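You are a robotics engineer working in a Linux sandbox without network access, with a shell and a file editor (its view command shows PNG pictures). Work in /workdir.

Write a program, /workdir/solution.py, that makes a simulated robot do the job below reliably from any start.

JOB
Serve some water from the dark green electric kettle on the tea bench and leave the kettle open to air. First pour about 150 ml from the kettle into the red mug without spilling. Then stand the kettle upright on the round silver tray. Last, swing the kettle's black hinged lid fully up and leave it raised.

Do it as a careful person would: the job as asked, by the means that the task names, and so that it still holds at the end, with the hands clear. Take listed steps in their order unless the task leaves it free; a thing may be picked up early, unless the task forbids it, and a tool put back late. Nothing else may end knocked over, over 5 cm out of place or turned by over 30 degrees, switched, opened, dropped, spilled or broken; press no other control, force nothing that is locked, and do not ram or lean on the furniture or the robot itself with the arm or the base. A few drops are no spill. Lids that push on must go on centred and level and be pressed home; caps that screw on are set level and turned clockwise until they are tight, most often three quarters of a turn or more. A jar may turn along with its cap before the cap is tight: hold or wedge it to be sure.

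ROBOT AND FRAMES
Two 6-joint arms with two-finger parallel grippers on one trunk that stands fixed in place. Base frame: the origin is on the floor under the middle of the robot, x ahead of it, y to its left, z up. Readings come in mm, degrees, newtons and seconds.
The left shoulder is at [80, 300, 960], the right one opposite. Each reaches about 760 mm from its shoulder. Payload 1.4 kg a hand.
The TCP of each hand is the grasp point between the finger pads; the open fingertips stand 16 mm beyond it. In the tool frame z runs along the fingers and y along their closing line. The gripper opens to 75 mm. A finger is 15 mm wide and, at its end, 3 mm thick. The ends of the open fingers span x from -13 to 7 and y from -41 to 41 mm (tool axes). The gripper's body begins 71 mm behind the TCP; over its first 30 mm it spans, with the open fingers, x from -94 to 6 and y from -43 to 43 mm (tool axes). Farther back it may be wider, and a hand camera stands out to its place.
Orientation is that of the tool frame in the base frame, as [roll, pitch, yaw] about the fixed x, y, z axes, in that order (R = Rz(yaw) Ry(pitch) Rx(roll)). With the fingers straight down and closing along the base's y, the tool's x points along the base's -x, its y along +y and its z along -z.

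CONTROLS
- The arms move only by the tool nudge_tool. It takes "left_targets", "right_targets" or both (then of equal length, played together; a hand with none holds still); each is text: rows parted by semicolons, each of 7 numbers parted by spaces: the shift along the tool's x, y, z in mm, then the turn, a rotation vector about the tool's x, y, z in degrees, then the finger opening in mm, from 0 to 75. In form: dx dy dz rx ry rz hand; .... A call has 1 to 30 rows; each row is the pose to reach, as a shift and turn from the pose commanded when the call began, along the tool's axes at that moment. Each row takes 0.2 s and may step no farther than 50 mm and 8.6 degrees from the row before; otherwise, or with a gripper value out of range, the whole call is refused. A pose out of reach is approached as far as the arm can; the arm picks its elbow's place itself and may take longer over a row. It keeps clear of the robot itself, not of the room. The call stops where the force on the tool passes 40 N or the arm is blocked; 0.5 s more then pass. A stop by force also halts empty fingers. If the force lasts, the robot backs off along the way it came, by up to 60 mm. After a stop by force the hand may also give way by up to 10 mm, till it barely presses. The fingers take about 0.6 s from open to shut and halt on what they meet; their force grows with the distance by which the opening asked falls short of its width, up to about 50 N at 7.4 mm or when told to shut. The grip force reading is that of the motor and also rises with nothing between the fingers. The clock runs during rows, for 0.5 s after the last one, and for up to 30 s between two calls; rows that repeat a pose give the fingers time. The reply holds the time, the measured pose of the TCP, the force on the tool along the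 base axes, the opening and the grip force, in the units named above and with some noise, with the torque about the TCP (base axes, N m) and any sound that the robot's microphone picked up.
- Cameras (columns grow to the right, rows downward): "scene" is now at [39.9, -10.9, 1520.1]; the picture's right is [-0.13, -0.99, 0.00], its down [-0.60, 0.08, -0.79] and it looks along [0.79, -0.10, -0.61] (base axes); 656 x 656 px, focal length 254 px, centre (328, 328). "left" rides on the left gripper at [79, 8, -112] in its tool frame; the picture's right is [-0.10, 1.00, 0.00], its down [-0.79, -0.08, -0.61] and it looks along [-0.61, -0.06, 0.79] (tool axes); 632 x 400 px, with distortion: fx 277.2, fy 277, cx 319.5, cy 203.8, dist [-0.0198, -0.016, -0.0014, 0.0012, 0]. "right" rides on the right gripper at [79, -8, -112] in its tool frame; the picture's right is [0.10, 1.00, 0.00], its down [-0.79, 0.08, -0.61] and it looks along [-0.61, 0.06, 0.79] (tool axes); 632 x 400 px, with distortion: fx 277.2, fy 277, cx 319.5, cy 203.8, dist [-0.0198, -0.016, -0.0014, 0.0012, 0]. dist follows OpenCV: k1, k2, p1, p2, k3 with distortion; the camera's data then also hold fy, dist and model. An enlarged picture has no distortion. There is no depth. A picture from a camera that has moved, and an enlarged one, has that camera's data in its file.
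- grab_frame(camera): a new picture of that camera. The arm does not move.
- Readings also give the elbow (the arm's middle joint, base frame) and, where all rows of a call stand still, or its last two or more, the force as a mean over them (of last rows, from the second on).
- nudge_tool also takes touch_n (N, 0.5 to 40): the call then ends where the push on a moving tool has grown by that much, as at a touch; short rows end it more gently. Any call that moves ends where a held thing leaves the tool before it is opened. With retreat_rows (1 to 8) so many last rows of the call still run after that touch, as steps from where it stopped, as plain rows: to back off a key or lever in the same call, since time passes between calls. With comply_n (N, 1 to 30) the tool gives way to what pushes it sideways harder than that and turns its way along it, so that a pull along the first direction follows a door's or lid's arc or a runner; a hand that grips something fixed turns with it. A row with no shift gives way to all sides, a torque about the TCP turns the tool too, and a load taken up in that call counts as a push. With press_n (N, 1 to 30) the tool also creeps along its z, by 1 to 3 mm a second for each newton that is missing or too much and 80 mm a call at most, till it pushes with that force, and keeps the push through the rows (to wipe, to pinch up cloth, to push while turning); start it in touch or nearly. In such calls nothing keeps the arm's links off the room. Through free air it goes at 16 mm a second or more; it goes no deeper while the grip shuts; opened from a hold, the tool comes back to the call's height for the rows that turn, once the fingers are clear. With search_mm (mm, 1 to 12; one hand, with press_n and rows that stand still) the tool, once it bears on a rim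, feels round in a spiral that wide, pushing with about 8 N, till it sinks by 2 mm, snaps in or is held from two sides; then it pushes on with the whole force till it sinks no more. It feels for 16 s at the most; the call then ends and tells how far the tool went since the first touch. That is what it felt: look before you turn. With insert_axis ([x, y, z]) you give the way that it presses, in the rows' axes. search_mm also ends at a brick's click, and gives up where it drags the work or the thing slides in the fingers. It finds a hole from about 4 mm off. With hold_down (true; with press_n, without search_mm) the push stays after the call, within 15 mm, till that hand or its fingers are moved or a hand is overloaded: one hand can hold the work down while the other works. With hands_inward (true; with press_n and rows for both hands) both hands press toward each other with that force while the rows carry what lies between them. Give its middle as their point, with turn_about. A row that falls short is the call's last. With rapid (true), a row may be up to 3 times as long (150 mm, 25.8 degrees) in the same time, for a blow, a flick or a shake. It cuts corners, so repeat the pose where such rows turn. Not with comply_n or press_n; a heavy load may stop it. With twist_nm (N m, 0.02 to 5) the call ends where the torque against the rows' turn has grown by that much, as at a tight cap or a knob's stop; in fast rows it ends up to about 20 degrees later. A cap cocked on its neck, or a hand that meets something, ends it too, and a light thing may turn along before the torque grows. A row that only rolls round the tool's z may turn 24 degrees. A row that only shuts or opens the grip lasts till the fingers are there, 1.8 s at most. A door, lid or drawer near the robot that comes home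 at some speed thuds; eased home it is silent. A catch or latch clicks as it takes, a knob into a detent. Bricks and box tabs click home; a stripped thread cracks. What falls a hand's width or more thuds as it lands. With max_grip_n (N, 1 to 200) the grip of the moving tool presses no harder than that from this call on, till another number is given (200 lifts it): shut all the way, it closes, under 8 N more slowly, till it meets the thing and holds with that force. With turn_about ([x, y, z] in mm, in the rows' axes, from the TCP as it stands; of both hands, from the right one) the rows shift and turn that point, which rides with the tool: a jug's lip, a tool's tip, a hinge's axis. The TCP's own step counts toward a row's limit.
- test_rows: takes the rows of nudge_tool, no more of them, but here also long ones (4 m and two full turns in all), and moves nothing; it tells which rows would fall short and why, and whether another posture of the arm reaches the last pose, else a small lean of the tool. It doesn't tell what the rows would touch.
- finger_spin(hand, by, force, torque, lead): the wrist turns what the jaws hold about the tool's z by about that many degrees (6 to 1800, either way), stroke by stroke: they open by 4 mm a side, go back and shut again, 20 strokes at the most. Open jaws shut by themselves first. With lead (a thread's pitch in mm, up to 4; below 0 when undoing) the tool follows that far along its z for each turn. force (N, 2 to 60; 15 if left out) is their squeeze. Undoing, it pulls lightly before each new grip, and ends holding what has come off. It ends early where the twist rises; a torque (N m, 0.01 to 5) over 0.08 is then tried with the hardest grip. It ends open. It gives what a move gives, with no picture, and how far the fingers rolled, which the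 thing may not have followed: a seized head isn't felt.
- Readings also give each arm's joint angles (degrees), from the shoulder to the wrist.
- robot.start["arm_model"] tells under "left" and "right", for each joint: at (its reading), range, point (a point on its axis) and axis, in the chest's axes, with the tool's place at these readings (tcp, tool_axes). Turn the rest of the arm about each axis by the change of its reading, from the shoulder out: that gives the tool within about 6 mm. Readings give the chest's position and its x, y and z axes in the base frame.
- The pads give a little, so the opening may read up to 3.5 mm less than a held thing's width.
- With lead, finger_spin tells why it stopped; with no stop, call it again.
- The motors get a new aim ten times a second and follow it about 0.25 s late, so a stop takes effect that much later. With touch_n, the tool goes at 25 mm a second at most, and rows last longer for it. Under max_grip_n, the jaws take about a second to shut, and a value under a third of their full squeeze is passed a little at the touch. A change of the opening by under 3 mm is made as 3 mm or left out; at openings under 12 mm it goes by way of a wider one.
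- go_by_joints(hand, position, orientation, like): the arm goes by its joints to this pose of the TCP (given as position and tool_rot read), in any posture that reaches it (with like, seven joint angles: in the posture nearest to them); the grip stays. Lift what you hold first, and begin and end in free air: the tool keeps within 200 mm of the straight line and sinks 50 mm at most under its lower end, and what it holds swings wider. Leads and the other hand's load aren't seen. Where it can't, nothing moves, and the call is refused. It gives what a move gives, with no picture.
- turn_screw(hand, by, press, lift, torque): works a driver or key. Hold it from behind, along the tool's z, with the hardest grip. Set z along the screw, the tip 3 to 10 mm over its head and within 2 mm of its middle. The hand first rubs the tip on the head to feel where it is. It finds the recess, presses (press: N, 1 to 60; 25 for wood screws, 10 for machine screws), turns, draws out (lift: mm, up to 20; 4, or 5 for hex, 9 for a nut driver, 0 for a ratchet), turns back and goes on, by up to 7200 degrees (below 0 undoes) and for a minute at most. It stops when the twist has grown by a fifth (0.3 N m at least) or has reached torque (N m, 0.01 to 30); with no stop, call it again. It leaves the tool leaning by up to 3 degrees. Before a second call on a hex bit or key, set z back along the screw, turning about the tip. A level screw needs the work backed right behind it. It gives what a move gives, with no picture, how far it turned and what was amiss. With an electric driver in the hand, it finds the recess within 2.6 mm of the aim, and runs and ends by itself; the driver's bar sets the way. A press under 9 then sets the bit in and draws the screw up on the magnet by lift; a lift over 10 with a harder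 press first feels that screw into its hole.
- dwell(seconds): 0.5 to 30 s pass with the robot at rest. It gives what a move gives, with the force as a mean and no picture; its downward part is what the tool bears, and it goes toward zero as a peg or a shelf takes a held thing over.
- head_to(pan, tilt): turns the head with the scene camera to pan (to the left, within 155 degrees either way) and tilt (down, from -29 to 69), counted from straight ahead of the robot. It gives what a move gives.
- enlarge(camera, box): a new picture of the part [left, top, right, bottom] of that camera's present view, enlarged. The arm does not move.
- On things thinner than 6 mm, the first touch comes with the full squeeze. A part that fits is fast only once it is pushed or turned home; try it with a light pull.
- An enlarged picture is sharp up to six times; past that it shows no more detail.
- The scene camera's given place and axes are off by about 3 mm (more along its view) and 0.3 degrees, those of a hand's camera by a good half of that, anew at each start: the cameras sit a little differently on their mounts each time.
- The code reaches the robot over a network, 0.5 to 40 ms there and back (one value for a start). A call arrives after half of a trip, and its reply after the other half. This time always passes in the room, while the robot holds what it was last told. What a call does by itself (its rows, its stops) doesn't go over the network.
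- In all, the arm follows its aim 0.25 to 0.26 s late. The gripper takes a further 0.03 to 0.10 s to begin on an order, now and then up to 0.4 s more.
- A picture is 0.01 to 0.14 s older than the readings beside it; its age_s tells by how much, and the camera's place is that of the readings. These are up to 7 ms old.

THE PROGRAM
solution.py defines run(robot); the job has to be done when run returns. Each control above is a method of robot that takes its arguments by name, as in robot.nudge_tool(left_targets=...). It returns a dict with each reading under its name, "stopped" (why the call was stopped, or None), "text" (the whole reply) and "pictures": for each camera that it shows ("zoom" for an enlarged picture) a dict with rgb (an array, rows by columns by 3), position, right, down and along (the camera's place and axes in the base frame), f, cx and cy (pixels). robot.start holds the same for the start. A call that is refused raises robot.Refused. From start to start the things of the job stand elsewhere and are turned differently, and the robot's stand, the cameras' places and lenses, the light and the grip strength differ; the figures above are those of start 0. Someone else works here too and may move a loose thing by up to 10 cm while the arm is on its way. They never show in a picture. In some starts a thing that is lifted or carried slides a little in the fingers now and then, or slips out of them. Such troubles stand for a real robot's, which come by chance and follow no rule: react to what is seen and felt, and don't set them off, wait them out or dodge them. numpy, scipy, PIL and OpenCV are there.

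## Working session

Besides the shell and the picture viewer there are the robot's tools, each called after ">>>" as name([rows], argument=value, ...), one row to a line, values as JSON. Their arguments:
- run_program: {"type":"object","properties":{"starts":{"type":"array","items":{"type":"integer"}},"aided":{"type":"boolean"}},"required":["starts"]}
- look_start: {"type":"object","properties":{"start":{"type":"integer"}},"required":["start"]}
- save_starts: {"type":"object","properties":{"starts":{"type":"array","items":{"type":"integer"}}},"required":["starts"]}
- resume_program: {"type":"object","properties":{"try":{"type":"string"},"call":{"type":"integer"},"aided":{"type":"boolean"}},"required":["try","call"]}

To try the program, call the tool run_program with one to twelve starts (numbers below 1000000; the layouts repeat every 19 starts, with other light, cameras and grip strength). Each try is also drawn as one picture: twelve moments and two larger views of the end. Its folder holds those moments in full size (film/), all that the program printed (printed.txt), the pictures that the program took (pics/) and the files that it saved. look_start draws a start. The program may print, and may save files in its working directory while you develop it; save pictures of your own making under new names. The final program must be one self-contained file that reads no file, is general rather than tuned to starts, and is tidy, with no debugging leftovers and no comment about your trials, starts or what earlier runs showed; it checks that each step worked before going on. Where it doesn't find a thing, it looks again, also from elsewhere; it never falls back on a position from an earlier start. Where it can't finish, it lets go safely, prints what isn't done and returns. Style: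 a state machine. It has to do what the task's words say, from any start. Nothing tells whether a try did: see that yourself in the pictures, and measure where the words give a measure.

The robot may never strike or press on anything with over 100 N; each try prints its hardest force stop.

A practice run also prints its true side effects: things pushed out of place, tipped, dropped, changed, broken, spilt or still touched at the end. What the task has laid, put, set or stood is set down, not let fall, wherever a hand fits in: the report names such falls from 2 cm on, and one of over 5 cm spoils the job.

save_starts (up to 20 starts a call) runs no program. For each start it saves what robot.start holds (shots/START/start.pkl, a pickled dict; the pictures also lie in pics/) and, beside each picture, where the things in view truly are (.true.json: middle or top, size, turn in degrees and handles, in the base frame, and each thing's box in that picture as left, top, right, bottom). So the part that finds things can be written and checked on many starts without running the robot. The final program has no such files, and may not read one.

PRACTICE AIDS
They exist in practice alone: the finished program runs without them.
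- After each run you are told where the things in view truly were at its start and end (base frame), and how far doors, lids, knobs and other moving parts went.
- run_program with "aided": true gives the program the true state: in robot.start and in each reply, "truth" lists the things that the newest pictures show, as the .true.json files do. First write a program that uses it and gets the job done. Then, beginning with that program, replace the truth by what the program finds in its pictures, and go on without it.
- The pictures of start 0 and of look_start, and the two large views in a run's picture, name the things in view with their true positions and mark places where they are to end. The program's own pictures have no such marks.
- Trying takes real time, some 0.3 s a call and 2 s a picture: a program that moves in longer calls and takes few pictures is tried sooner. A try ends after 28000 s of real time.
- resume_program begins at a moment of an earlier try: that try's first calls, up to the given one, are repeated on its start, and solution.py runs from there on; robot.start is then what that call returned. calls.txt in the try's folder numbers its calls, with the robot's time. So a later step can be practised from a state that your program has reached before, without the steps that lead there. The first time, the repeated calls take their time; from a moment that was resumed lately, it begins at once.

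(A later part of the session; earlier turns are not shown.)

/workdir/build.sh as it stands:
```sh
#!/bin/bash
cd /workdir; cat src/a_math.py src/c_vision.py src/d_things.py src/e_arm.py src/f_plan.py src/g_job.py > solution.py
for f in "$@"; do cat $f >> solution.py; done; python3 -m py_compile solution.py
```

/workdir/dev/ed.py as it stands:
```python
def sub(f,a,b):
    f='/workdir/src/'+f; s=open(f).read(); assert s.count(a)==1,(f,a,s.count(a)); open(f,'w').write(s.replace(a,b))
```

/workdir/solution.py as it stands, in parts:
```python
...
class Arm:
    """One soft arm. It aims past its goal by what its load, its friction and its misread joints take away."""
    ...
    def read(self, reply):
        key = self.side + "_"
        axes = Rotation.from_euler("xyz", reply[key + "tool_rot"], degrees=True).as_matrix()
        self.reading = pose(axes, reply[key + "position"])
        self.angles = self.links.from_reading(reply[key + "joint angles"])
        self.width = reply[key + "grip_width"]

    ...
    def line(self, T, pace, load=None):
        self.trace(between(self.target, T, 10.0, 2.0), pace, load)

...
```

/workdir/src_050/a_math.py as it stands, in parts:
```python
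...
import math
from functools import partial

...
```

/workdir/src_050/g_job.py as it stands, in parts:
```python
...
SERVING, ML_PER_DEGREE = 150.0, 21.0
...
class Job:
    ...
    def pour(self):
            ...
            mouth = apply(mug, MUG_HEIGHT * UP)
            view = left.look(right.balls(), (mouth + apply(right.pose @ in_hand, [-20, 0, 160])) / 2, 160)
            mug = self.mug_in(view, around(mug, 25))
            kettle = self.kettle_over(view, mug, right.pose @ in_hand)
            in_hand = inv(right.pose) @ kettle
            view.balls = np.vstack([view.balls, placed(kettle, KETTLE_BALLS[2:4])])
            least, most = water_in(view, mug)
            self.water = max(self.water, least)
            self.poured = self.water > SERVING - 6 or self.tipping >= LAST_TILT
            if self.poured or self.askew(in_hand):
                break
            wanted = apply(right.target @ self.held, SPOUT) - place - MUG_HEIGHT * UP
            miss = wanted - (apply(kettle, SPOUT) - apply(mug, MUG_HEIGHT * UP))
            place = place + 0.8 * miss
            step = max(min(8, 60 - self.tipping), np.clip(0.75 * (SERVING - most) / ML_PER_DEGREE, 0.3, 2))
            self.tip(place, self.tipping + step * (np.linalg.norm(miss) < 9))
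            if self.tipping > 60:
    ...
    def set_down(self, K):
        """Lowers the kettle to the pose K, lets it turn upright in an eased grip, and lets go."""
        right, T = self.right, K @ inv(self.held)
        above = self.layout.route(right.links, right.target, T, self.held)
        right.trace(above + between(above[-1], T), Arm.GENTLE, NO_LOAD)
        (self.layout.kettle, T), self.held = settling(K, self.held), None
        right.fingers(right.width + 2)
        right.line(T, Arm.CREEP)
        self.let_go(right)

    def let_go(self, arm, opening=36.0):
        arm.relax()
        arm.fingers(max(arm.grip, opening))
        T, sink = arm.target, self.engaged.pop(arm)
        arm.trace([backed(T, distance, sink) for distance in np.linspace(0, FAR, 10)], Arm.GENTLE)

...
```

```bash
cd /workdir && cat src/c_vision.py src/d_things.py
```

```text
# ---------------------------------------------------------------- fitting outlines to pictures

GREEN, RED, EDGE = range(3)     # what marks an outline: green inside it, red inside it, or any contrast
ENOUGH = 0.62                   # the share of a thing's outline that has to be found


def unit(v):
    return v / (np.linalg.norm(v, axis=-1, keepdims=True) + 1e-9)


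def ring(radius, z, start=0.0, end=360.0):
    a = np.radians(np.linspace(start, end, int(abs(end - start) / 4) + 2))
    return np.column_stack([radius * np.cos(a), radius * np.sin(a), np.full(len(a), float(z))])


def traced(corners, step=4.0):
    """Evenly spaced points along a chain of corners."""
    corners = np.asarray(corners, float)
    way = np.concatenate([[0.0], np.cumsum(np.linalg.norm(np.diff(corners, axis=0), axis=1))])
    n = max(2, round(way[-1] / step))
    return np.column_stack([np.interp((np.arange(n) + 0.5) * way[-1] / n, way, c) for c in corners.T])


def outline(eye, corners, cue, inside=None, radius=0.0, step=4.0):
    """Rows of point, outward direction across the line of sight, and cue. With no inside, both flanks of a tube."""
    points = traced(corners, step)
    across = unit(np.cross(points - eye, np.gradient(points, axis=0)))
    if inside is None:
        points, across = np.vstack([points, points]), np.vstack([across, -across])
    else:
        across *= np.sign(((points - inside) * across).sum(1, keepdims=True))
    return np.column_stack([points + radius * across, across, np.full(len(points), cue)])


def flanks(eye, profile, cue):
    """The two sides of a turned body with this profile of (radius, z)."""
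    r, z = traced(profile).T
    cosine = (r - np.gradient(r, z) * (z - eye[2])) / math.hypot(eye[0], eye[1])
    if np.abs(cosine).max() > 0.97:
        return np.zeros((0, 7))
    angles = [math.atan2(eye[1], eye[0]) + side * np.arccos(cosine) for side in (1, -1)]
    sides = [np.column_stack([r * np.cos(a), r * np.sin(a), z]) for a in angles]
    return np.vstack([outline(eye, side, cue, UP * z.mean()) for side in sides])


def rounded(eye, centre, radii):
    """The outline of an ellipsoid."""
    sight = unit((eye - centre) / radii)
    u = unit(np.cross(sight, [0.1, 0.2, 1.0]))
    circle = ring(1, 0)[:, :2] @ [u, np.cross(sight, u)]
    return outline(eye, centre + radii * circle, EDGE, centre, step=2.5)


def unhidden(eye, rows, solid):
    """The rows whose line of sight passes through no part of the solid."""
    points = rows[:, :3] + 1.5 * rows[:, 3:6]
    path = points[:, None] + unit(eye - points)[:, None] * np.r_[4:40:4, 40:220:9][:, None]
    return rows[~solid(path).any(1)]


def spread(shifts, turns, about=(0, 0, 0)):
    """The covariance of a pose that is unsure by these shifts along, and turns about, its own axes through a point."""
    twists = np.eye(6)
    twists[3:, :3] = np.cross(about, np.eye(3)) * math.pi / 180
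    twists *= np.r_[np.broadcast_to(shifts, 3), np.broadcast_to(turns, 3)][:, None]
    return twists.T @ twists


class View:
    """A picture, its camera, and the balls (centre and radius) of what may stand in front."""

    def __init__(self, picture, balls):
        axes = np.column_stack([picture["right"], picture["down"], picture["along"]])
        self.frame = pose(Rotation.from_matrix(axes).as_matrix(), picture["position"])
        self.f, self.centre = picture["f"], np.array([picture["cx"], picture["cy"]])
        self.size = np.array(picture["rgb"].shape[1::-1])
        self.balls = balls
        self.logs = np.log(cv2.GaussianBlur(np.asarray(picture["rgb"], np.float32), (0, 0), 0.8) + 8)
        hue = self.logs[..., 1] - self.logs[..., 0]
        hue -= np.median(np.append(hue[np.abs(hue + 0.08) < 0.2], -0.08))
        green, red = np.clip((hue - 0.12) / 0.24, 0, 1), np.clip((-hue - 0.12) / 0.6, 0, 1)
        self.cues = np.dstack([green, red, self.logs.mean(2)])

    def project(self, points):
        local = apply(inv(self.frame), points)
        return self.centre + self.f * local[..., :2] / np.maximum(local[..., 2:], 1.0)

    def on_level(self, pixels, z):
        """Where the pixels' rays meet the height z."""
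        pixels = (np.asarray(pixels, float) - self.centre) / self.f
        rays = np.concatenate([pixels, np.ones_like(pixels[..., :1])], -1) @ self.frame[:3, :3].T
        return self.frame[:3, 3] + rays * (z - self.frame[2, 3]) / rays[..., 2:]

    def sample(self, image, points):
        uv = self.project(points).astype(np.float32)
        return cv2.remap(image, uv[..., 0], uv[..., 1], cv2.INTER_LINEAR, borderMode=cv2.BORDER_REPLICATE)

    def shows(self, points):
        uv = self.project(points)
        return (sight_gaps(self.frame[:3, 3], points, self.balls) > 0) & ((uv > 3) & (uv < self.size - 4)).all(1)

    def edges(self, model, T, offsets):
        """The model's visible outline at the pose T, and how strongly an edge peaks at each offset across it."""
        rows = model(apply(inv(T), self.frame[:3, 3]))
        rows = rows[self.shows(apply(T, rows[:, :3]))]
        if len(rows) == 0:
            return rows, np.zeros((0, len(offsets)))
        points, across = apply(T, rows[:, :3]), rows[:, 3:6] @ T[:3, :3].T
        along = unit(np.cross(across, points - self.frame[:3, 3]))
        lines = points[:, None] + across[:, None] * offsets[:, None]
        half = max(0.7, offsets[1] - offsets[0]) * across[:, None]
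        beside = [lines + a * along[:, None] for a in (-1.2, 0, 1.2)]
        step = sum(self.sample(self.cues, line - half) - self.sample(self.cues, line + half) for line in beside) / 3
        contrast = np.abs(step[..., EDGE]) + 0.4 * np.abs(step[..., GREEN]) + 0.4 * np.abs(step[..., RED])
        cue = rows[:, 6:] if offsets[-1] > 10 else EDGE     # colour finds an outline from afar, contrast places it
        strength = np.where(cue == GREEN, step[..., GREEN], np.where(cue == RED, step[..., RED], contrast))
        strength = cv2.GaussianBlur(np.maximum(strength, 0), (5, 1), 1.0)
        peak = (strength > np.roll(strength, 1, 1)) & (strength >= np.roll(strength, -1, 1))
        peak[:, [0, -1]] = False
        peaks = peak * strength ** 2 / (strength ** 2 + 0.15 ** 2)
        return rows, peaks / np.maximum(1.0, peaks.sum(1, keepdims=True) / max(1.5, offsets[-1] / 8))


def evidence(view, model, T, width=1.5):
    """How many more of the model's visible points lie on edges than would by chance."""
    offsets = np.linspace(-2.5 * width, 2.5 * width, 17)
    rows, peaks = view.edges(model, T, offsets)
    return (peaks @ np.exp(-0.5 * (offsets / width) ** 2)).sum() - 0.25 * len(rows)


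def fit(view, model, guess, unsure, reaches=(20.0, 10.0, 8.0, 5.0, 3.0)):
    """Lays the model's outline on the view's edges near the guess; gives the evidence, the share found and the pose."""
    prior = np.linalg.inv(unsure)
    random = np.random.default_rng(1)
    twist, T, share = np.zeros(6), guess, 0.0
    for reach in reaches:
        offsets = np.linspace(-reach, reach, 65 if reach > 5 else 25)
        rows, peaks = view.edges(model, T, offsets)
        if len(rows) < 20:
            return -math.inf, 0.0, guess
        J = np.column_stack([rows[:, 3:6], np.cross(rows[:, :3], rows[:, 3:6]) * math.pi / 180])
        JJ = (J[:, :, None] * J[:, None, :]).reshape(-1, 36)
        scatter = np.linalg.inv(prior + JJ.mean(0).reshape(6, 6) * (1.5 / reach) ** 2)
        steps = random.multivariate_normal(np.zeros(6), scatter, 80 if reach > 5 else 8, check_valid="ignore")
        steps[0] = 0
        for width in np.maximum(reach / np.array([5.0, 9.0, 16.0]), 0.6):
            kernel = np.exp(-0.5 * ((offsets[:, None] - offsets) / width) ** 2)
            masses, moments = peaks @ kernel, (peaks * offsets) @ kernel
            for _ in range(4):
                cells = np.rint((steps @ J.T + reach) / (offsets[1] - offsets[0])).astype(int)
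                at = np.arange(len(rows)), np.clip(cells, 0, len(offsets) - 1)
                mass = masses[at]
                trust = 0.5 / width ** 2 / (mass + 0.2)
                normal = ((trust * mass) @ JJ).reshape(-1, 6, 6) + prior
                steps = np.linalg.solve(normal, ((trust * moments[at]) @ J - prior @ twist)[..., None])[..., 0]
        best = np.argmax(np.log(mass + 0.2).sum(1) - ((twist + steps) @ prior * (twist + steps)).sum(1))
        twist, share = twist + steps[best], (mass[best] > 0.15).sum() / max(len(rows), 80)
        T = T @ pose(Rotation.from_rotvec(steps[best, 3:], degrees=True).as_matrix(), steps[best, :3])
    return evidence(view, model, T, 0.9), share, T


def best_of(fits, least=ENOUGH):
    """The pose of the best fit, or None where too small a share of its outline is found."""
    _, share, T = max(fits, key=lambda result: result[0])
    return T if share > least else None


def best_fit(view, model, guesses, unsure, least=ENOUGH):
    return best_of([fit(view, model, guess, unsure) for guess in guesses], least)


def around(T, distance):
    """The pose, and the same shifted to six sides."""
    return [T] + [shift(*distance * (heading(a) + 0.5 * (-1) ** (a // 60) * UP)) @ T for a in range(0, 360, 60)]

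# ---------------------------------------------------------------- the things

BENCH = 920.0       # height of the bench top

# The kettle's frame stands on the middle of its foot, with x toward the handle.
BODY = np.array([[77.7, 16.6], [69.5, 105], [59.6, 195.6]])
HANDLE = np.array([[x, 0, z] for x, z in [(64, 180.5), (99.5, 180.5), (110, 177), (118.5, 168.5), (122.5, 157.5),
                                          (127, 67.5), (123, 58), (115, 50), (105.5, 45.5), (78, 45.5)]])
BAR, BAR_SLANT = np.array([124.0, 0, 126]), -2.8
SPOUT = np.array([-81.0, 0, 196])
LIP = [r * heading(a) + 196.5 * UP for r, a in [(60.5, 140), (63.3, 156), (73.5, 168), (79.5, 174), (81, 180),
                                                (79.5, 186), (73.5, 192), (63.3, 204), (60.5, 220)]]
GAUGE = np.array([r * heading(a) + z * UP for r, a, z in [(76.8, -111.5, 35), (65.8, -111.5, 145.5),
                                                          (65.8, -92.7, 145.5), (76.8, -92.7, 35), (76.8, -111.5, 35)]])
SWITCH = np.array([[100, -10, 26.3], [123, -10, 26.3], [123, 10, 26.3], [100, 10, 26.3]]) @ rot(UP, -59).T
LID = np.vstack([ring(56.8, 200.5, -135.5, 135.5), [56.8 * heading(-135.5) + 200.5 * UP]])
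KNOB, KNOB_RADII = np.array([-14.5, 0, 223]), np.array([11.5, 11.5, 6.7])
HINGE, LID_AJAR, LID_OPEN = np.array([59.3, 0, 199]), 3.0, 82.0
KETTLE_BALLS = np.array([[0, 0, 45, 86], [0, 0, 110, 76], [0, 0, 170, 68], [-14, 0, 218, 18], [-68, 0, 186, 20],
                         [112, 0, 56, 24], [124, 0, 95, 22], [124, 0, 132, 22], [108, 0, 170, 24], [57, -96, 26, 20.0]])

MUG_RADIUS, MUG_BORE, MUG_HEIGHT, MUG_DEPTH = 39.4, 35.6, 97.5, 92.0
MUG_BALLS = np.array([[0, 0, 62, 54], [0, 0, 28, 48]]
                     + [[*point, 30] for point in ring(54, 50)[::8]])       # its handle may be anywhere
ML_PER_MM = 3.9
TRAY_RADIUS, TRAY_FLOOR, TRAY_HEIGHT = 115.5, 68.5, 19.0
TRAY_BALLS = np.array([[*point, 20] for point in ring(TRAY_RADIUS - 14, TRAY_HEIGHT - 20)[::6]])


def lid_pose(angle):
    return shift(*HINGE) @ pose(rot([0, 1, 0], angle), np.zeros(3)) @ shift(*-HINGE)


def in_body(points):
    z = points[..., 2]
    top = np.where(points[..., 0] > -42, 199, 192)
    return (np.hypot(points[..., 0], points[..., 1]) < np.interp(z, BODY[:, 1], BODY[:, 0]) - 1.5) & (z > 0) & (z < top)


def in_kettle(points, lid):
    x, y, z = np.moveaxis(points, -1, 0)
    across, up = x - 102 + 0.05 * (z - 113), np.abs(z - 113) - 44.5
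    loop = np.hypot(np.maximum(across, 0), np.maximum(up, 0)) + np.minimum(np.maximum(across, up), 0) - 23
    handle = np.hypot(loop, y) < 11
    local = apply(inv(lid_pose(lid)), points)
    cover = (np.hypot(local[..., 0], local[..., 1]) < 58) & (local[..., 0] > -42) & (np.abs(local[..., 2] - 199) < 4.5)
    return in_body(points) | (handle & (x > 60)) | cover | ((((local - KNOB) / KNOB_RADII) ** 2).sum(-1) < 1)


def green_parts(eye, span=135):
    return np.vstack([flanks(eye, BODY, GREEN), outline(eye, ring(*BODY[0]), GREEN, 1e4 * UP),
                      outline(eye, ring(*BODY[2], -span, span), GREEN, -1e4 * UP)])


def lid_parts(eye, lid):
    T = lid_pose(lid)
    eye = apply(inv(T), eye)
    plug = [outline(eye, LID - 8.5 * UP, EDGE, 200 * UP)] if lid > 30 else []
    rows = np.vstack([outline(eye, LID, EDGE, 200 * UP, 3), rounded(eye, KNOB, KNOB_RADII), *plug])
    return np.column_stack([apply(T, rows[:, :3]), rows[:, 3:6] @ T[:3, :3].T, rows[:, 6]])


def body_model(eye):
    return unhidden(eye, green_parts(eye, 180), in_body)


def lid_model(eye, lid):
    return unhidden(eye, lid_parts(eye, lid), lambda points: in_kettle(points, lid))


def kettle_model(eye, lid=0.0):
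    rows = np.vstack([green_parts(eye), lid_parts(eye, lid), outline(eye, HANDLE, EDGE, radius=11),
                      outline(eye, GAUGE, EDGE, GAUGE[:4].mean(0)), outline(eye, SWITCH, EDGE, SWITCH.mean(0), 2),
                      outline(eye, LIP, EDGE, 197 * UP, step=3)])
    return unhidden(eye, rows, lambda points: in_kettle(points, lid))


def mug_model(eye):
    near, top = bearing(eye), MUG_HEIGHT * UP
    bore = outline(eye, ring(MUG_BORE, MUG_HEIGHT), RED, top, step=2.5) * [1, 1, 1, -1, -1, -1, 1]
    return np.vstack([bore, flanks(eye, [[38.2, 8], [38.8, MUG_HEIGHT]], RED),
                      outline(eye, ring(MUG_RADIUS, MUG_HEIGHT, near + 95, near + 265), RED, top, step=2.5),
                      outline(eye, ring(38.2, 4, near - 80, near + 80), RED, top)])


def tray_model(eye):
    return np.vstack([outline(eye, ring(TRAY_RADIUS, TRAY_HEIGHT), EDGE, TRAY_HEIGHT * UP),
                      outline(eye, ring(TRAY_FLOOR, 4), EDGE, 4 * UP, step=8)])


def patches(view, cue, height, least, most):
    """The places, at this height and within reach, of the green or red patches that cover so many square mm."""
    count, _, stats, middles = cv2.connectedComponentsWithStats((view.cues[..., cue] > 0.6).astype(np.uint8))
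    found = []
    for i in range(1, count):
        place = view.on_level(middles[i], height)
        depth = apply(inv(view.frame), place)[2]
        area = stats[i, cv2.CC_STAT_AREA] * (depth / view.f) ** 2
        if depth > 0 and least < area < most and 200 < place[0] < 850 and abs(place[1]) < 650:
            found.append((area, place))
    return [place for _, place in sorted(found, key=lambda item: -item[0])]


def from_above(view, z):
    """The picture's log brightness as a map at the height z, 2 mm a cell, and the cells' places."""
    places = np.stack(np.meshgrid(np.arange(150.0, 900, 2), np.arange(-640.0, 640, 2), [z], indexing="ij"), -1)[:, :, 0]
    return view.sample(view.cues, places)[..., EDGE], places


def round_places(view):
    """The likeliest places of a bright disc of the tray's size."""
    light, places = from_above(view, BENCH + TRAY_HEIGHT)
    light = cv2.GaussianBlur(light, (0, 0), 1.2)
    pad = int(TRAY_RADIUS / 2) + 6
    light = np.pad(light, pad, mode="edge")
    score = np.zeros(places.shape[:2], np.float32)
    for direction in ring(1, 0)[::2, :2]:
        inner, outer = (np.roll(light, -np.rint(direction * r / 2).astype(int), (0, 1))[pad:-pad, pad:-pad]
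                        for r in (TRAY_RADIUS - 5, TRAY_RADIUS + 6))
        score += np.clip(inner - outer, -0.3, 0.3)
    found = []
    for _ in range(3):
        i, j = np.unravel_index(score.argmax(), score.shape)
        found.append(places[i, j])
        score[max(i - 20, 0):i + 20, max(j - 20, 0):j + 20] = -np.inf
    return found


def front_edge(view, things):
    """The bench's front edge, the first long straight line in front of the things: its inward normal and its offset."""
    best, sides = None, np.arange(-450.0, 450, 6)
    for angle in np.arange(-16, 16.1, 0.5):
        normal, along = heading(angle), heading(angle + 90)
        offsets = np.arange(max(170, min(p @ normal for p in things) - 30), 150, -2)
        light = view.sample(view.cues, offsets[:, None, None] * normal + sides[:, None] * along + BENCH * UP)[..., EDGE]
        steps = np.abs(np.median(light[2:] - light[:-2], axis=1))
        if best is None or (steps ** 2).sum() > best[0]:
            best = (steps ** 2).sum(), normal, offsets[1 + np.argmax(steps > min(0.12, 0.5 * steps.max()))]
    return best[1:]


def wall_colours(view, mug):
    """Depths below the mug's rim, and at each the blueness of the inner wall where the view shows it."""
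    eye = apply(inv(mug), view.frame[:3, 3])
    depths = np.arange(4.0, MUG_DEPTH - 1)
    wall = ring(MUG_BORE, MUG_HEIGHT, bearing(eye) + 120, bearing(eye) + 240) - depths[:, None, None] * UP
    mouth = wall + (eye - wall) * ((MUG_HEIGHT - wall[..., 2:]) / (eye[2] - wall[..., 2:]))
    wall = apply(mug, wall)
    seen = np.hypot(mouth[..., 0], mouth[..., 1]) < MUG_BORE - 1.8
    seen &= view.shows(wall.reshape(-1, 3)).reshape(seen.shape)
    logs = view.sample(view.logs, wall)
    rows = np.flatnonzero(seen.sum(1) >= 6)
    return depths[rows], np.array([np.median((logs[i, :, 2] - logs[i, :, 0])[seen[i]]) for i in rows])


def water_in(view, mug):
    """The least and the most water, in ml, that the view into the mug allows."""
    depths, blue = wall_colours(view, mug)
    if len(depths) < 20:
        return 0.0, math.inf
    steps = np.array([blue[i + 1:i + 4].mean() - blue[max(0, i - 4):i - 1].mean() for i in range(12, len(blue) - 2)])
    if steps.max() < 0.05:
        return 0.0, (MUG_DEPTH - depths[-4]) * ML_PER_MM
    i = 12 + steps.argmax()
    rises = np.maximum(np.diff(blue[i - 3:i + 3]), 0)
    water = (MUG_DEPTH - (depths[i - 3:i + 2] + 0.5) @ rises / rises.sum()) * ML_PER_MM
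    return water, water


def kettle_near(view, place, lids):
    """The pose of a standing kettle near the place."""
    body = best_fit(view, body_model, around(shift(*place[:2], BENCH), 30), spread([25, 25, 6], [0.3, 0.3, 0.01]), 0.5)
    if body is None:
        return None
    fits, poses = [], np.array([standing(body[:3, 3], yaw) for yaw in range(0, 360, 5)])
    for model in (partial(kettle_model, lid=lid) for lid in lids):
        scores = np.array([evidence(view, model, T, 2.5) for T in poses])
        tops = np.flatnonzero((scores >= np.roll(scores, 1)) & (scores >= np.roll(scores, -1)))
        likely = poses[tops[np.argsort(-scores[tops])[:4]]]
        fits += [fit(view, model, T, spread([8, 8, 6], [0.5, 0.5, 4]), (12.0, 6.0, 3.0)) for T in likely]
    return best_of(fits, 0.6)


def lid_angle(view, kettle, most=LID_OPEN + 2):
    return max(range(int(most) + 1), key=lambda lid: evidence(view, partial(lid_model, lid=lid), kettle))
```

```bash
cd /workdir && cat src/f_plan.py; cat dev/ends.py; cat dev/lev.py; cat sm; ls runs | tail -5; df -h /workdir | tail -1
```

```text
# ---------------------------------------------------------------- planning

def handle_grip(angle, pitch, depth=7.0):
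    """The tool on the handle, in the kettle's frame; at angle 0 the fingers point at the kettle's middle."""
    return pose(rot([0, 1, 0], BAR_SLANT) @ hand_axes(180 + angle, pitch), BAR) @ shift(z=depth)


def knob_grip(pitch):
    """The tool on the lid's knob, with the fingers along the hinge."""
    return pose(hand_axes(90, pitch), KNOB - (3 + min(0, pitch) / 4) * UP) @ shift(z=0.5 * max(0, pitch) + 2)


NEAR, FAR = 48.0, 88.0      # how far before a grip the hand stops to look
LOOKOUT = shift(50, 0, -125)    # from here, before the knob, the hand's camera sees most of the kettle
SINK, HOLD_SINK = 22.0, 13.0    # how much farther the narrowed fingers go for a deep grip on the handle


def backed(T, distance=FAR, sink=0.0):
    """The tool drawn back from T, and up once the fingers are clear."""
    return shift(z=np.interp(distance, [0, NEAR, FAR], [0, 4, 30])) @ T @ shift(z=-distance - sink)


# The fingers take the handle from the side, so that pouring is a roll of the hand. With the wrist bent far
# aside, the kettle hangs close to the forearm and weighs least on the soft joints.
CARRY_GRIP, CARRY_WRIST = handle_grip(-90, 0, 12 + SINK), -80.0
WEIGHT, MASS_CENTRE, LIFT = 10.5, np.array([5.0, 0, 75]), 48.0
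FIRST_TILT, LAST_TILT = 52.0, 104.0
EASY_SAG = 70.0             # an arm that ends a move much farther than this below its aim counts as blocked


def carried(links, point, place, tilt=0.0, wrist=CARRY_WRIST):
    """The carried kettle's pose with its point at the place, its spout tilted down, and the wrist bent as given."""
    R = rot([0, 1, 0], -tilt)
    T = pose(R, -R @ point) @ CARRY_GRIP
    yaw = wrist - bearing(T[:3, 2])
    aside = -(rot(UP, yaw) @ apply(T, [-links.OFFSET, 0, -links.HAND]))[1]
    way = place - links.base
    R = rot(UP, yaw + bearing(way) - math.degrees(math.asin(np.clip(aside / math.hypot(way[0], way[1]), -1, 1)))) @ R
    return pose(R, place - R @ point)


def pouring(links, spout, mug, tilt, wrist):
    """The kettle's pose at this tilt, with its spout over the mug and its foot off the bench."""
    over = mug + max(MUG_HEIGHT + 21, SPOUT[2] * math.cos(math.radians(tilt)) + LIFT) * UP
    backward = bearing(carried(links, spout, over, tilt, wrist)[:, 1]) - 90
    return carried(links, spout, over + rot(UP, backward) @ [np.interp(tilt, [35, 62], [50, 18]), 3, 0], tilt, wrist)


def swung(roll, yaw):
    """The kettle's pose in the tool's frame when it has swung round in the fingers."""
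    return inv(CARRY_GRIP) @ pose(rot([1, 0, 0], roll) @ rot(UP, yaw), BAR) @ shift(*-BAR)


def settling(K, held):
    """The kettle's and the tool's poses once it has turned upright from K, where it leans on the edge of its foot."""
    upright = standing(K[:3, 3] - BODY[0, 0] * math.sin(math.radians(lean(K))) * UP, bearing(K[:, 0]))
    return upright, shift(*apply(upright, BAR) - apply(K, BAR)) @ K @ inv(held)


def sag(links, q, held, weight=WEIGHT):
    """How far the command must lead the tool to bear the kettle, which has the pose held in the tool's frame."""
    lead = links.offset(q, weight * UP, apply(held, MASS_CENTRE))
    return gap(links.tool(q), links.tool(q + lead))[0]


def tug(K, pull):
    """The loads of the left hand, which pulls the knob of the kettle at K, and of the right, which holds it down."""
    back, hinge = K[:3, 0], K[:3, 1]
    down, across = max(0.0, pull - 4), pull / 4
    couple = 0.014 * pull + 0.1235 * down - 0.112 * across + 0.15
    return np.r_[pull * UP - across * back, 0.5 * hinge], np.r_[across * back - down * UP, -couple * hinge]


class Layout:
    """Where the things stand, and the plans that follow from it."""

    def __init__(self):
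        self.kettle = self.mug = self.tray = self.edge = None
        self.lid = 0.0

    def depth(self, points):
        """How far behind the bench's front edge."""
        return points @ self.edge[0] - self.edge[1]

    def kettle_balls(self):
        lid = placed(lid_pose(self.lid), np.array([[0, 0, 200, 62.0]])) if self.lid > 4 else NOTHING
        return placed(self.kettle, np.vstack([KETTLE_BALLS, lid]))

    def on_tray(self):
        return np.linalg.norm((self.kettle[:3, 3] - self.tray)[:2]) < 35 and lean(self.kettle) < 4

    def clearance(self, *others):
        """A function for the gap that balls leave to the others, the mug, the tray, the bench and its back row."""
        things = np.vstack([*others, placed(shift(*self.mug), MUG_BALLS), placed(shift(*self.tray), TRAY_BALLS)])
        back = max(280, self.depth(self.kettle[:3, 3]) + 65)

        def gap_left(balls):
            above, depth = balls[:, 2] - balls[:, 3] - BENCH, self.depth(balls[:, :3]) + balls[:, 3]
            back_row, wall = np.maximum(above - 250, back - depth), 450 - depth
            return min(room(balls, things), above.min() + 10, back_row.min(), wall.min())

        return gap_left

    def ease(self, links, poses, *others):
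        """How freely an arm takes all these poses: the least of its joint margins and gaps, a degree for 1.5 mm."""
        joints = [links.solve(T) for T in poses]
        least = min(map(links.margin, joints))
        if least < 0:
            return least
        gap_left = self.clearance(*others)
        return min(least, min(gap_left(links.balls(q, 54)) for q in joints) / 1.5)

    def lifting_spots(self, links):
        """Free places near the kettle where the arm can bear it, the best first."""
        here = self.kettle[:3, 3]
        if np.linalg.norm(here - self.tray) < TRAY_RADIUS + BODY[0, 0]:
            return [here]
        steps = np.stack(np.meshgrid(*[np.arange(-240.0, 241, 10)] * 2, [0.0]), -1).reshape(-1, 3)
        ways = here + np.linspace(0, 1, 8)[:, None, None] * steps
        depths = self.depth(ways[-1])
        fits = (depths > min(82, self.depth(here) - 1)) & (depths < max(self.depth(here), 130) + 1)
        reach = np.linalg.norm(ways[-1] - links.base, axis=1)
        cost = np.maximum(reach - 570, 0) + np.maximum(470 - reach, 0) + 0.3 * np.linalg.norm(steps, axis=1)
        for thing in (self.tray, self.mug):
            distances = np.linalg.norm(ways - thing, axis=2)
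            fits &= (distances > min(230, np.linalg.norm(here - thing) - 1)).all(0)
            cost += 3 * np.maximum(235 - distances[-1], 0)
        return ways[-1][fits][np.argsort(cost[fits])]

    def slide_to(self, goal):
        """The kettle's poses on the bench from here to the goal, with the handle passing on the robot's side."""
        here, a, b = self.kettle[:3, 3], bearing(self.kettle[:, 0]) % 360, bearing(goal[:, 0]) % 360
        n = int(max(abs(b - a) / 4, np.linalg.norm(goal[:3, 3] - here) / 12)) + 2
        return [standing(here + s * (goal[:3, 3] - here), a + s * (b - a)) for s in np.linspace(0, 1, n)]

    def taking(self, links, K):
        """How freely the arm can take the kettle at K to carry it; below zero it should not."""
        T = K @ CARRY_GRIP
        ease, q = self.ease(links, [T, backed(T, FAR, SINK)]), links.solve(T)
        return ease - 4 if q is None else min(ease - 4, links.margin(q) - 8, q[4] + 74, 30 - q[4])

    def turn_for_taking(self, arms):
        right = arms[1].links
        goals = [carried(right, np.zeros(3), spot, wrist=-56) for spot in self.lifting_spots(right)[:120]]
        return self.turning(arms, goals, lambda K: min(self.taking(right, K), 7))

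    def turn_for_opening(self, arms):
        goals = [standing(self.kettle[:3, 3], yaw) for yaw in range(-175, -89, 5)]
        return self.turning(arms, goals, partial(self.opening, arms))

    def turning(self, arms, goals, merit):
        """The arm, grip and slide that bring the kettle farthest toward the goal of most merit."""
        path = self.slide_to(max(goals, key=merit))
        enough = [merit(K) > 0 for K in path]
        options = []
        for arm, angle, pitch in itertools.product(arms, range(-90, 91, 15), (12, 24)):
            grip = handle_grip(angle, pitch)
            least = self.ease(arm.links, [backed(path[0] @ grip)])
            for n, K in enumerate(path):
                T = K @ grip
                least = min(least, self.ease(arm.links, [T]), 105 - abs(wrap(bearing(T[:, 2]) - bearing(self.edge[0]))))
                if least < 6:
                    break
                ease = min(least, self.ease(arm.links, [backed(T)]))
                if n > 0 and ease >= 6:
                    score = 100 * n / (len(path) - 1) + 30 * enough[n] + min(ease, 25) - pitch / 3 - abs(angle) / 30
                    options.append((score, arm, grip, path[:n + 1]))
        if not options:
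            raise Trouble("neither hand can get at the kettle's handle")
        return max(options, key=lambda option: option[0])[1:]

    def route(self, links, A, B, held):
        """Tool poses that carry the kettle from A to above B: low, but well over the mug where that is near."""
        poses = []
        for T in links.arc(A, B):
            foot = apply(T @ held, ring(BODY[0, 0], 0))
            distance = np.linalg.norm((foot - self.mug)[:, :2], axis=1).min()
            rise = BENCH + np.interp(distance, [150, 270], [MUG_HEIGHT, 0]) - foot[:, 2].min()
            for spare in (52, 42, 32, 22):
                raised = shift(z=max(0.0, rise + spare)) @ T
                if links.margin(links.solve(raised)) > 5:
                    break
            poses.append(raised)
        return [T for T in poses[:-1] if links.margin(links.solve(T)) > 0] + poses[-1:]

    def lifting(self, links, K, angles, *others):
        """The best score, with its grip, for the left hand to lead the lid of the kettle at K through these angles."""
        options = []
        for pitch in (8, 0, -5, -10):
            poses = [K @ lid_pose(a) @ knob_grip(pitch) for a in angles]
            approach = [poses[0] @ LOOKOUT, backed(poses[0]), backed(poses[-1])]
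            ease = min(self.ease(links, poses, *others), self.ease(links, approach))
            options.append((min(ease, 12) + (pitch + 10) / 4 - 50 * (ease < 3), knob_grip(pitch)))
        return max(options, key=lambda option: option[0])

    def unlatching(self, arms, K):
        """The best score, with its grips, for the right hand to hold the kettle at K while the left tugs at the lid."""
        left, right = (arm.links for arm in arms)
        options = []
        for angle in range(-75, -29, 15):
            hold = shift(z=-15) @ handle_grip(angle, 10, 12 + HOLD_SINK)
            poses = [K @ hold, backed(K @ hold, FAR, HOLD_SINK)]
            ease = self.ease(right, poses)
            if ease > 3:
                score, knob = self.lifting(left, K, (0, 30), *(right.balls(right.solve(T), 22) for T in poses))
                options.append((score + min(ease - 12, 0) - angle / 6, hold, knob))
        return max(options, key=lambda option: option[0], default=(-99, None, None))

    def opening(self, arms, K, unlatched=False):
        """The score for all that remains to be done to the lid; below zero it cannot be done."""
        swing = self.lifting(arms[0].links, K, np.linspace(self.lid, LID_OPEN + 6, 3))[0]
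        return swing if unlatched or swing < 0 else min(swing + 5, self.unlatching(arms, K)[0])

    def touchdown(self, links, held, place, scores):
        """The kettle's pose for setting down at the place: as upright as the wrist allows, at a yaw that scores."""
        now, options = CARRY_GRIP @ held, []
        for (yaw, score), share in itertools.product(scores.items(), (1.0, 0.7, 0.4, 0.0)):
            hanging = standing(place, yaw - bearing(now[:, 0])) @ pose(now[:3, :3], np.zeros(3))
            K = blend(hanging, standing(place, yaw), share)
            K = shift(z=BODY[0, 0] * math.sin(math.radians(lean(K)))) @ K
            T, end = K @ inv(held), settling(K, held)[1]
            ease = self.ease(links, [shift(z=22) @ T, T, end, backed(end, NEAR, SINK), backed(end, FAR, SINK)])
            if ease > 0:
                strain = max(0, sag(links, links.solve(T), held) - 85)
                options.append((score - 2 * lean(K) + 3 * min(ease, 6) - strain / 3, K))
        if not options:
            raise Trouble("the right arm cannot stand the kettle there")
        return max(options, key=lambda option: option[0])[1]

    def landing(self, arms, held):
        """The pose in which to set the kettle down on the tray, turned so that its lid can be opened."""
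        away = self.tray - arms[0].links.base
        place = self.tray + 4 * UP - np.clip(np.linalg.norm(away) - 670, 0, 15) * heading(bearing(away))
        scores = {yaw: max(-20, self.opening(arms, standing(place, yaw))) for yaw in range(-175, -89, 5)}
        return self.touchdown(arms[1].links, held, place, scores)

    def putting_back(self, links, held):
        """The pose in which to set the kettle down where it last stood, turned so that it can be taken again."""
        place = self.kettle[:3, 3]
        scores = {yaw: 5 * (self.taking(links, standing(place, yaw)) > 0) for yaw in range(-175, -79, 5)}
        return self.touchdown(links, held, place, scores)

    def pouring_wrist(self, links, spout):
        """The wrist's bend for pouring: the most that reaches all tilts."""
        def margin(wrist):
            return min(8, *(links.margin(links.solve(pouring(links, spout, self.mug, tilt, wrist) @ CARRY_GRIP))
                            for tilt in (FIRST_TILT, 70, LAST_TILT)))

        return max(range(-72, -19, 6), key=margin)

    def viewpoint(self, arm, kettles, others, aims):
        """Joints from which the arm's camera looks steeply into the mug and sees the kettles' tops past its fingers."""
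        links, mouth = arm.links, self.mug + MUG_HEIGHT * UP
        wanted = np.vstack([ring(44, 0)[::15] + mouth] + [apply(K, [SPOUT, KNOB]) for K in kettles])
        gap_left = self.clearance(others, aims, *(placed(K, KETTLE_BALLS) for K in kettles))

        def misfit(q):
            camera, balls = links.tool(q) @ arm.mount, links.balls(q, 0)
            eye, local = camera[:3, 3], apply(inv(camera), wanted)
            slope = math.degrees(math.asin(unit(eye - mouth)[2]))
            outside = np.maximum(np.abs(local[:, :2] / np.maximum(local[:, 2:], 1)) - [0.88, 0.52], 0).ravel()
            return np.r_[max(0, 54 - slope) / 3, 30 * outside, max(0, 45 - gap_left(balls)) / 2,
                         np.maximum(16 - sight_gaps(eye, wanted, balls[:-len(links.CAMERA)]), 0) / 4,
                         np.maximum(10 - sight_gaps(eye, wanted[:7], others), 0) / 6]

        toward = bearing(mouth - links.base)
        bounds = links.LOW + [8, 8, 27, 8, 8, 6], links.HIGH - 6
        results = [least_squares(misfit, [toward + 10, 40, 32, 20, aside, roll], bounds=bounds, x_scale=10, max_nfev=40)
                   for roll in (-105, -35, 35, 105) for aside in (-30, 20)]
        return min(results, key=lambda result: result.cost).x
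import sys,glob,cv2,numpy as np
# last three zooms (kettle, mug, tray) of each run
ims=[]
for r in sorted(glob.glob('/workdir/runs/'+sys.argv[1]+'*')):
    z=sorted(glob.glob(r+'/pics/*_zoom.png'))[-3:-1]
    for f in z:
        im=cv2.imread(f); im=(255*(im/255.)**0.75).astype(np.uint8); im=cv2.resize(im,(470,470),interpolation=cv2.INTER_AREA)
        cv2.putText(im,r.split('start')[-1],(5,18),0,.6,(0,255,255),2); ims.append(im)
for k in range(0,len(ims),12):
    part=ims[k:k+12]; part+=[np.zeros_like(ims[0])]*(-len(part)%4)
    cv2.imwrite('/tmp/e%d.png'%(k//12),np.vstack([np.hstack(part[i:i+4]) for i in range(0,len(part),4)]))
import sys; A=sys.argv[1:]; sys.argv=['x']
exec(open('/workdir/dev/vlib.py').read())
for r in sorted(glob.glob('/workdir/runs/'+A[0]+'*')):
    f=sorted(glob.glob(r+'/pics/*_zoom.png'))[-2][:-4]; v=View(loadpic(f),NONE)
    P=patches(v,RED,BENCH+45,1500,14000)
    if not P: print(r[-3:],'no mug'); continue
    mug=best_fit(v,mug_model,around(shift(*P[0][:2],BENCH),15),spread([20,20,6],[0.3,0.3,0.01]),0.5)
    print(r.split('start')[-1],'head view (least, most):',None if mug is None else np.round(water_in(v,mug)),'|',open(r+'/printed.txt').read().strip().splitlines()[-1])
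#!/usr/bin/env python3
import sys,re,glob
for pat in sys.argv[1:]:
  for r in sorted(glob.glob('/workdir/runs/'+pat+'*')):
    try: L=open(r+'/log.txt').read().splitlines()
    except OSError: continue
    st=[l.split()[3][:4] for l in L if ' == ' in l and 'survey' not in l and 'prepare' not in l]
    fits=[(int(m[2])/max(1,int(m[3])),l.split()[0],m[1]) for l in L for m in [re.search(r'fit (\w+) \w+ (\d+)/(\d+)',l)] if m]
    w=[l for l in L if 'WATER' in l]
    sp=[list(map(float,re.search(r'spout \[([^]]*)\]',l)[1].split())) for l in w if 'spout' in l and float(re.search(r'tilt ([\d.]+)',l)[1])>60]
    ext=' '.join('%d..%d'%(min(c),max(c)) for c in zip(*sp))
    print(r.split('/')[-1],'L%d'%(int(r.split('start')[-1])%19),' '.join(st),'| pours',len(w),w and re.search(r'tilt [\d.]+',w[-1])[0],ext,'| tugs',sum('TUG' in l for l in L),'| minfit %.2f@%s %s'%min(fits),'|',re.sub(r' +',' ',L[-1]))
050_start205
050_start206
050_start207
050_start208
050_start209
/dev/vda        252G  5.7G   76G   7% /
```

```bash
cd /workdir && python3 - <<'E'
exec(open('dev/ed.py').read())
sub('g_job.py','''        right.line(T, Arm.CREEP)
        self.let_go(right)
''','''        with suppress(Trouble):     # the move ends early where the handle comes loose in the eased grip
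            right.line(T, Arm.CREEP)
        self.let_go(right)
''')
sub('g_job.py','self.water > SERVING - 6 or','self.water > SERVING - 10 or')
sub('a_math.py','from functools import partial','from contextlib import suppress\nfrom functools import partial')
E
./build.sh && diff solution.py final_050.py; awk 'length>120' solution.py | wc -l
```

```text
9d8
< from contextlib import suppress
1213c1212
<             self.poured = self.water > SERVING - 10 or self.tipping >= LAST_TILT
---
>             self.poured = self.water > SERVING - 6 or self.tipping >= LAST_TILT
1506,1507c1505
<         with suppress(Trouble):     # the move ends early where the handle comes loose in the eased grip
<             right.line(T, Arm.CREEP)
---
>         right.line(T, Arm.CREEP)
0
```

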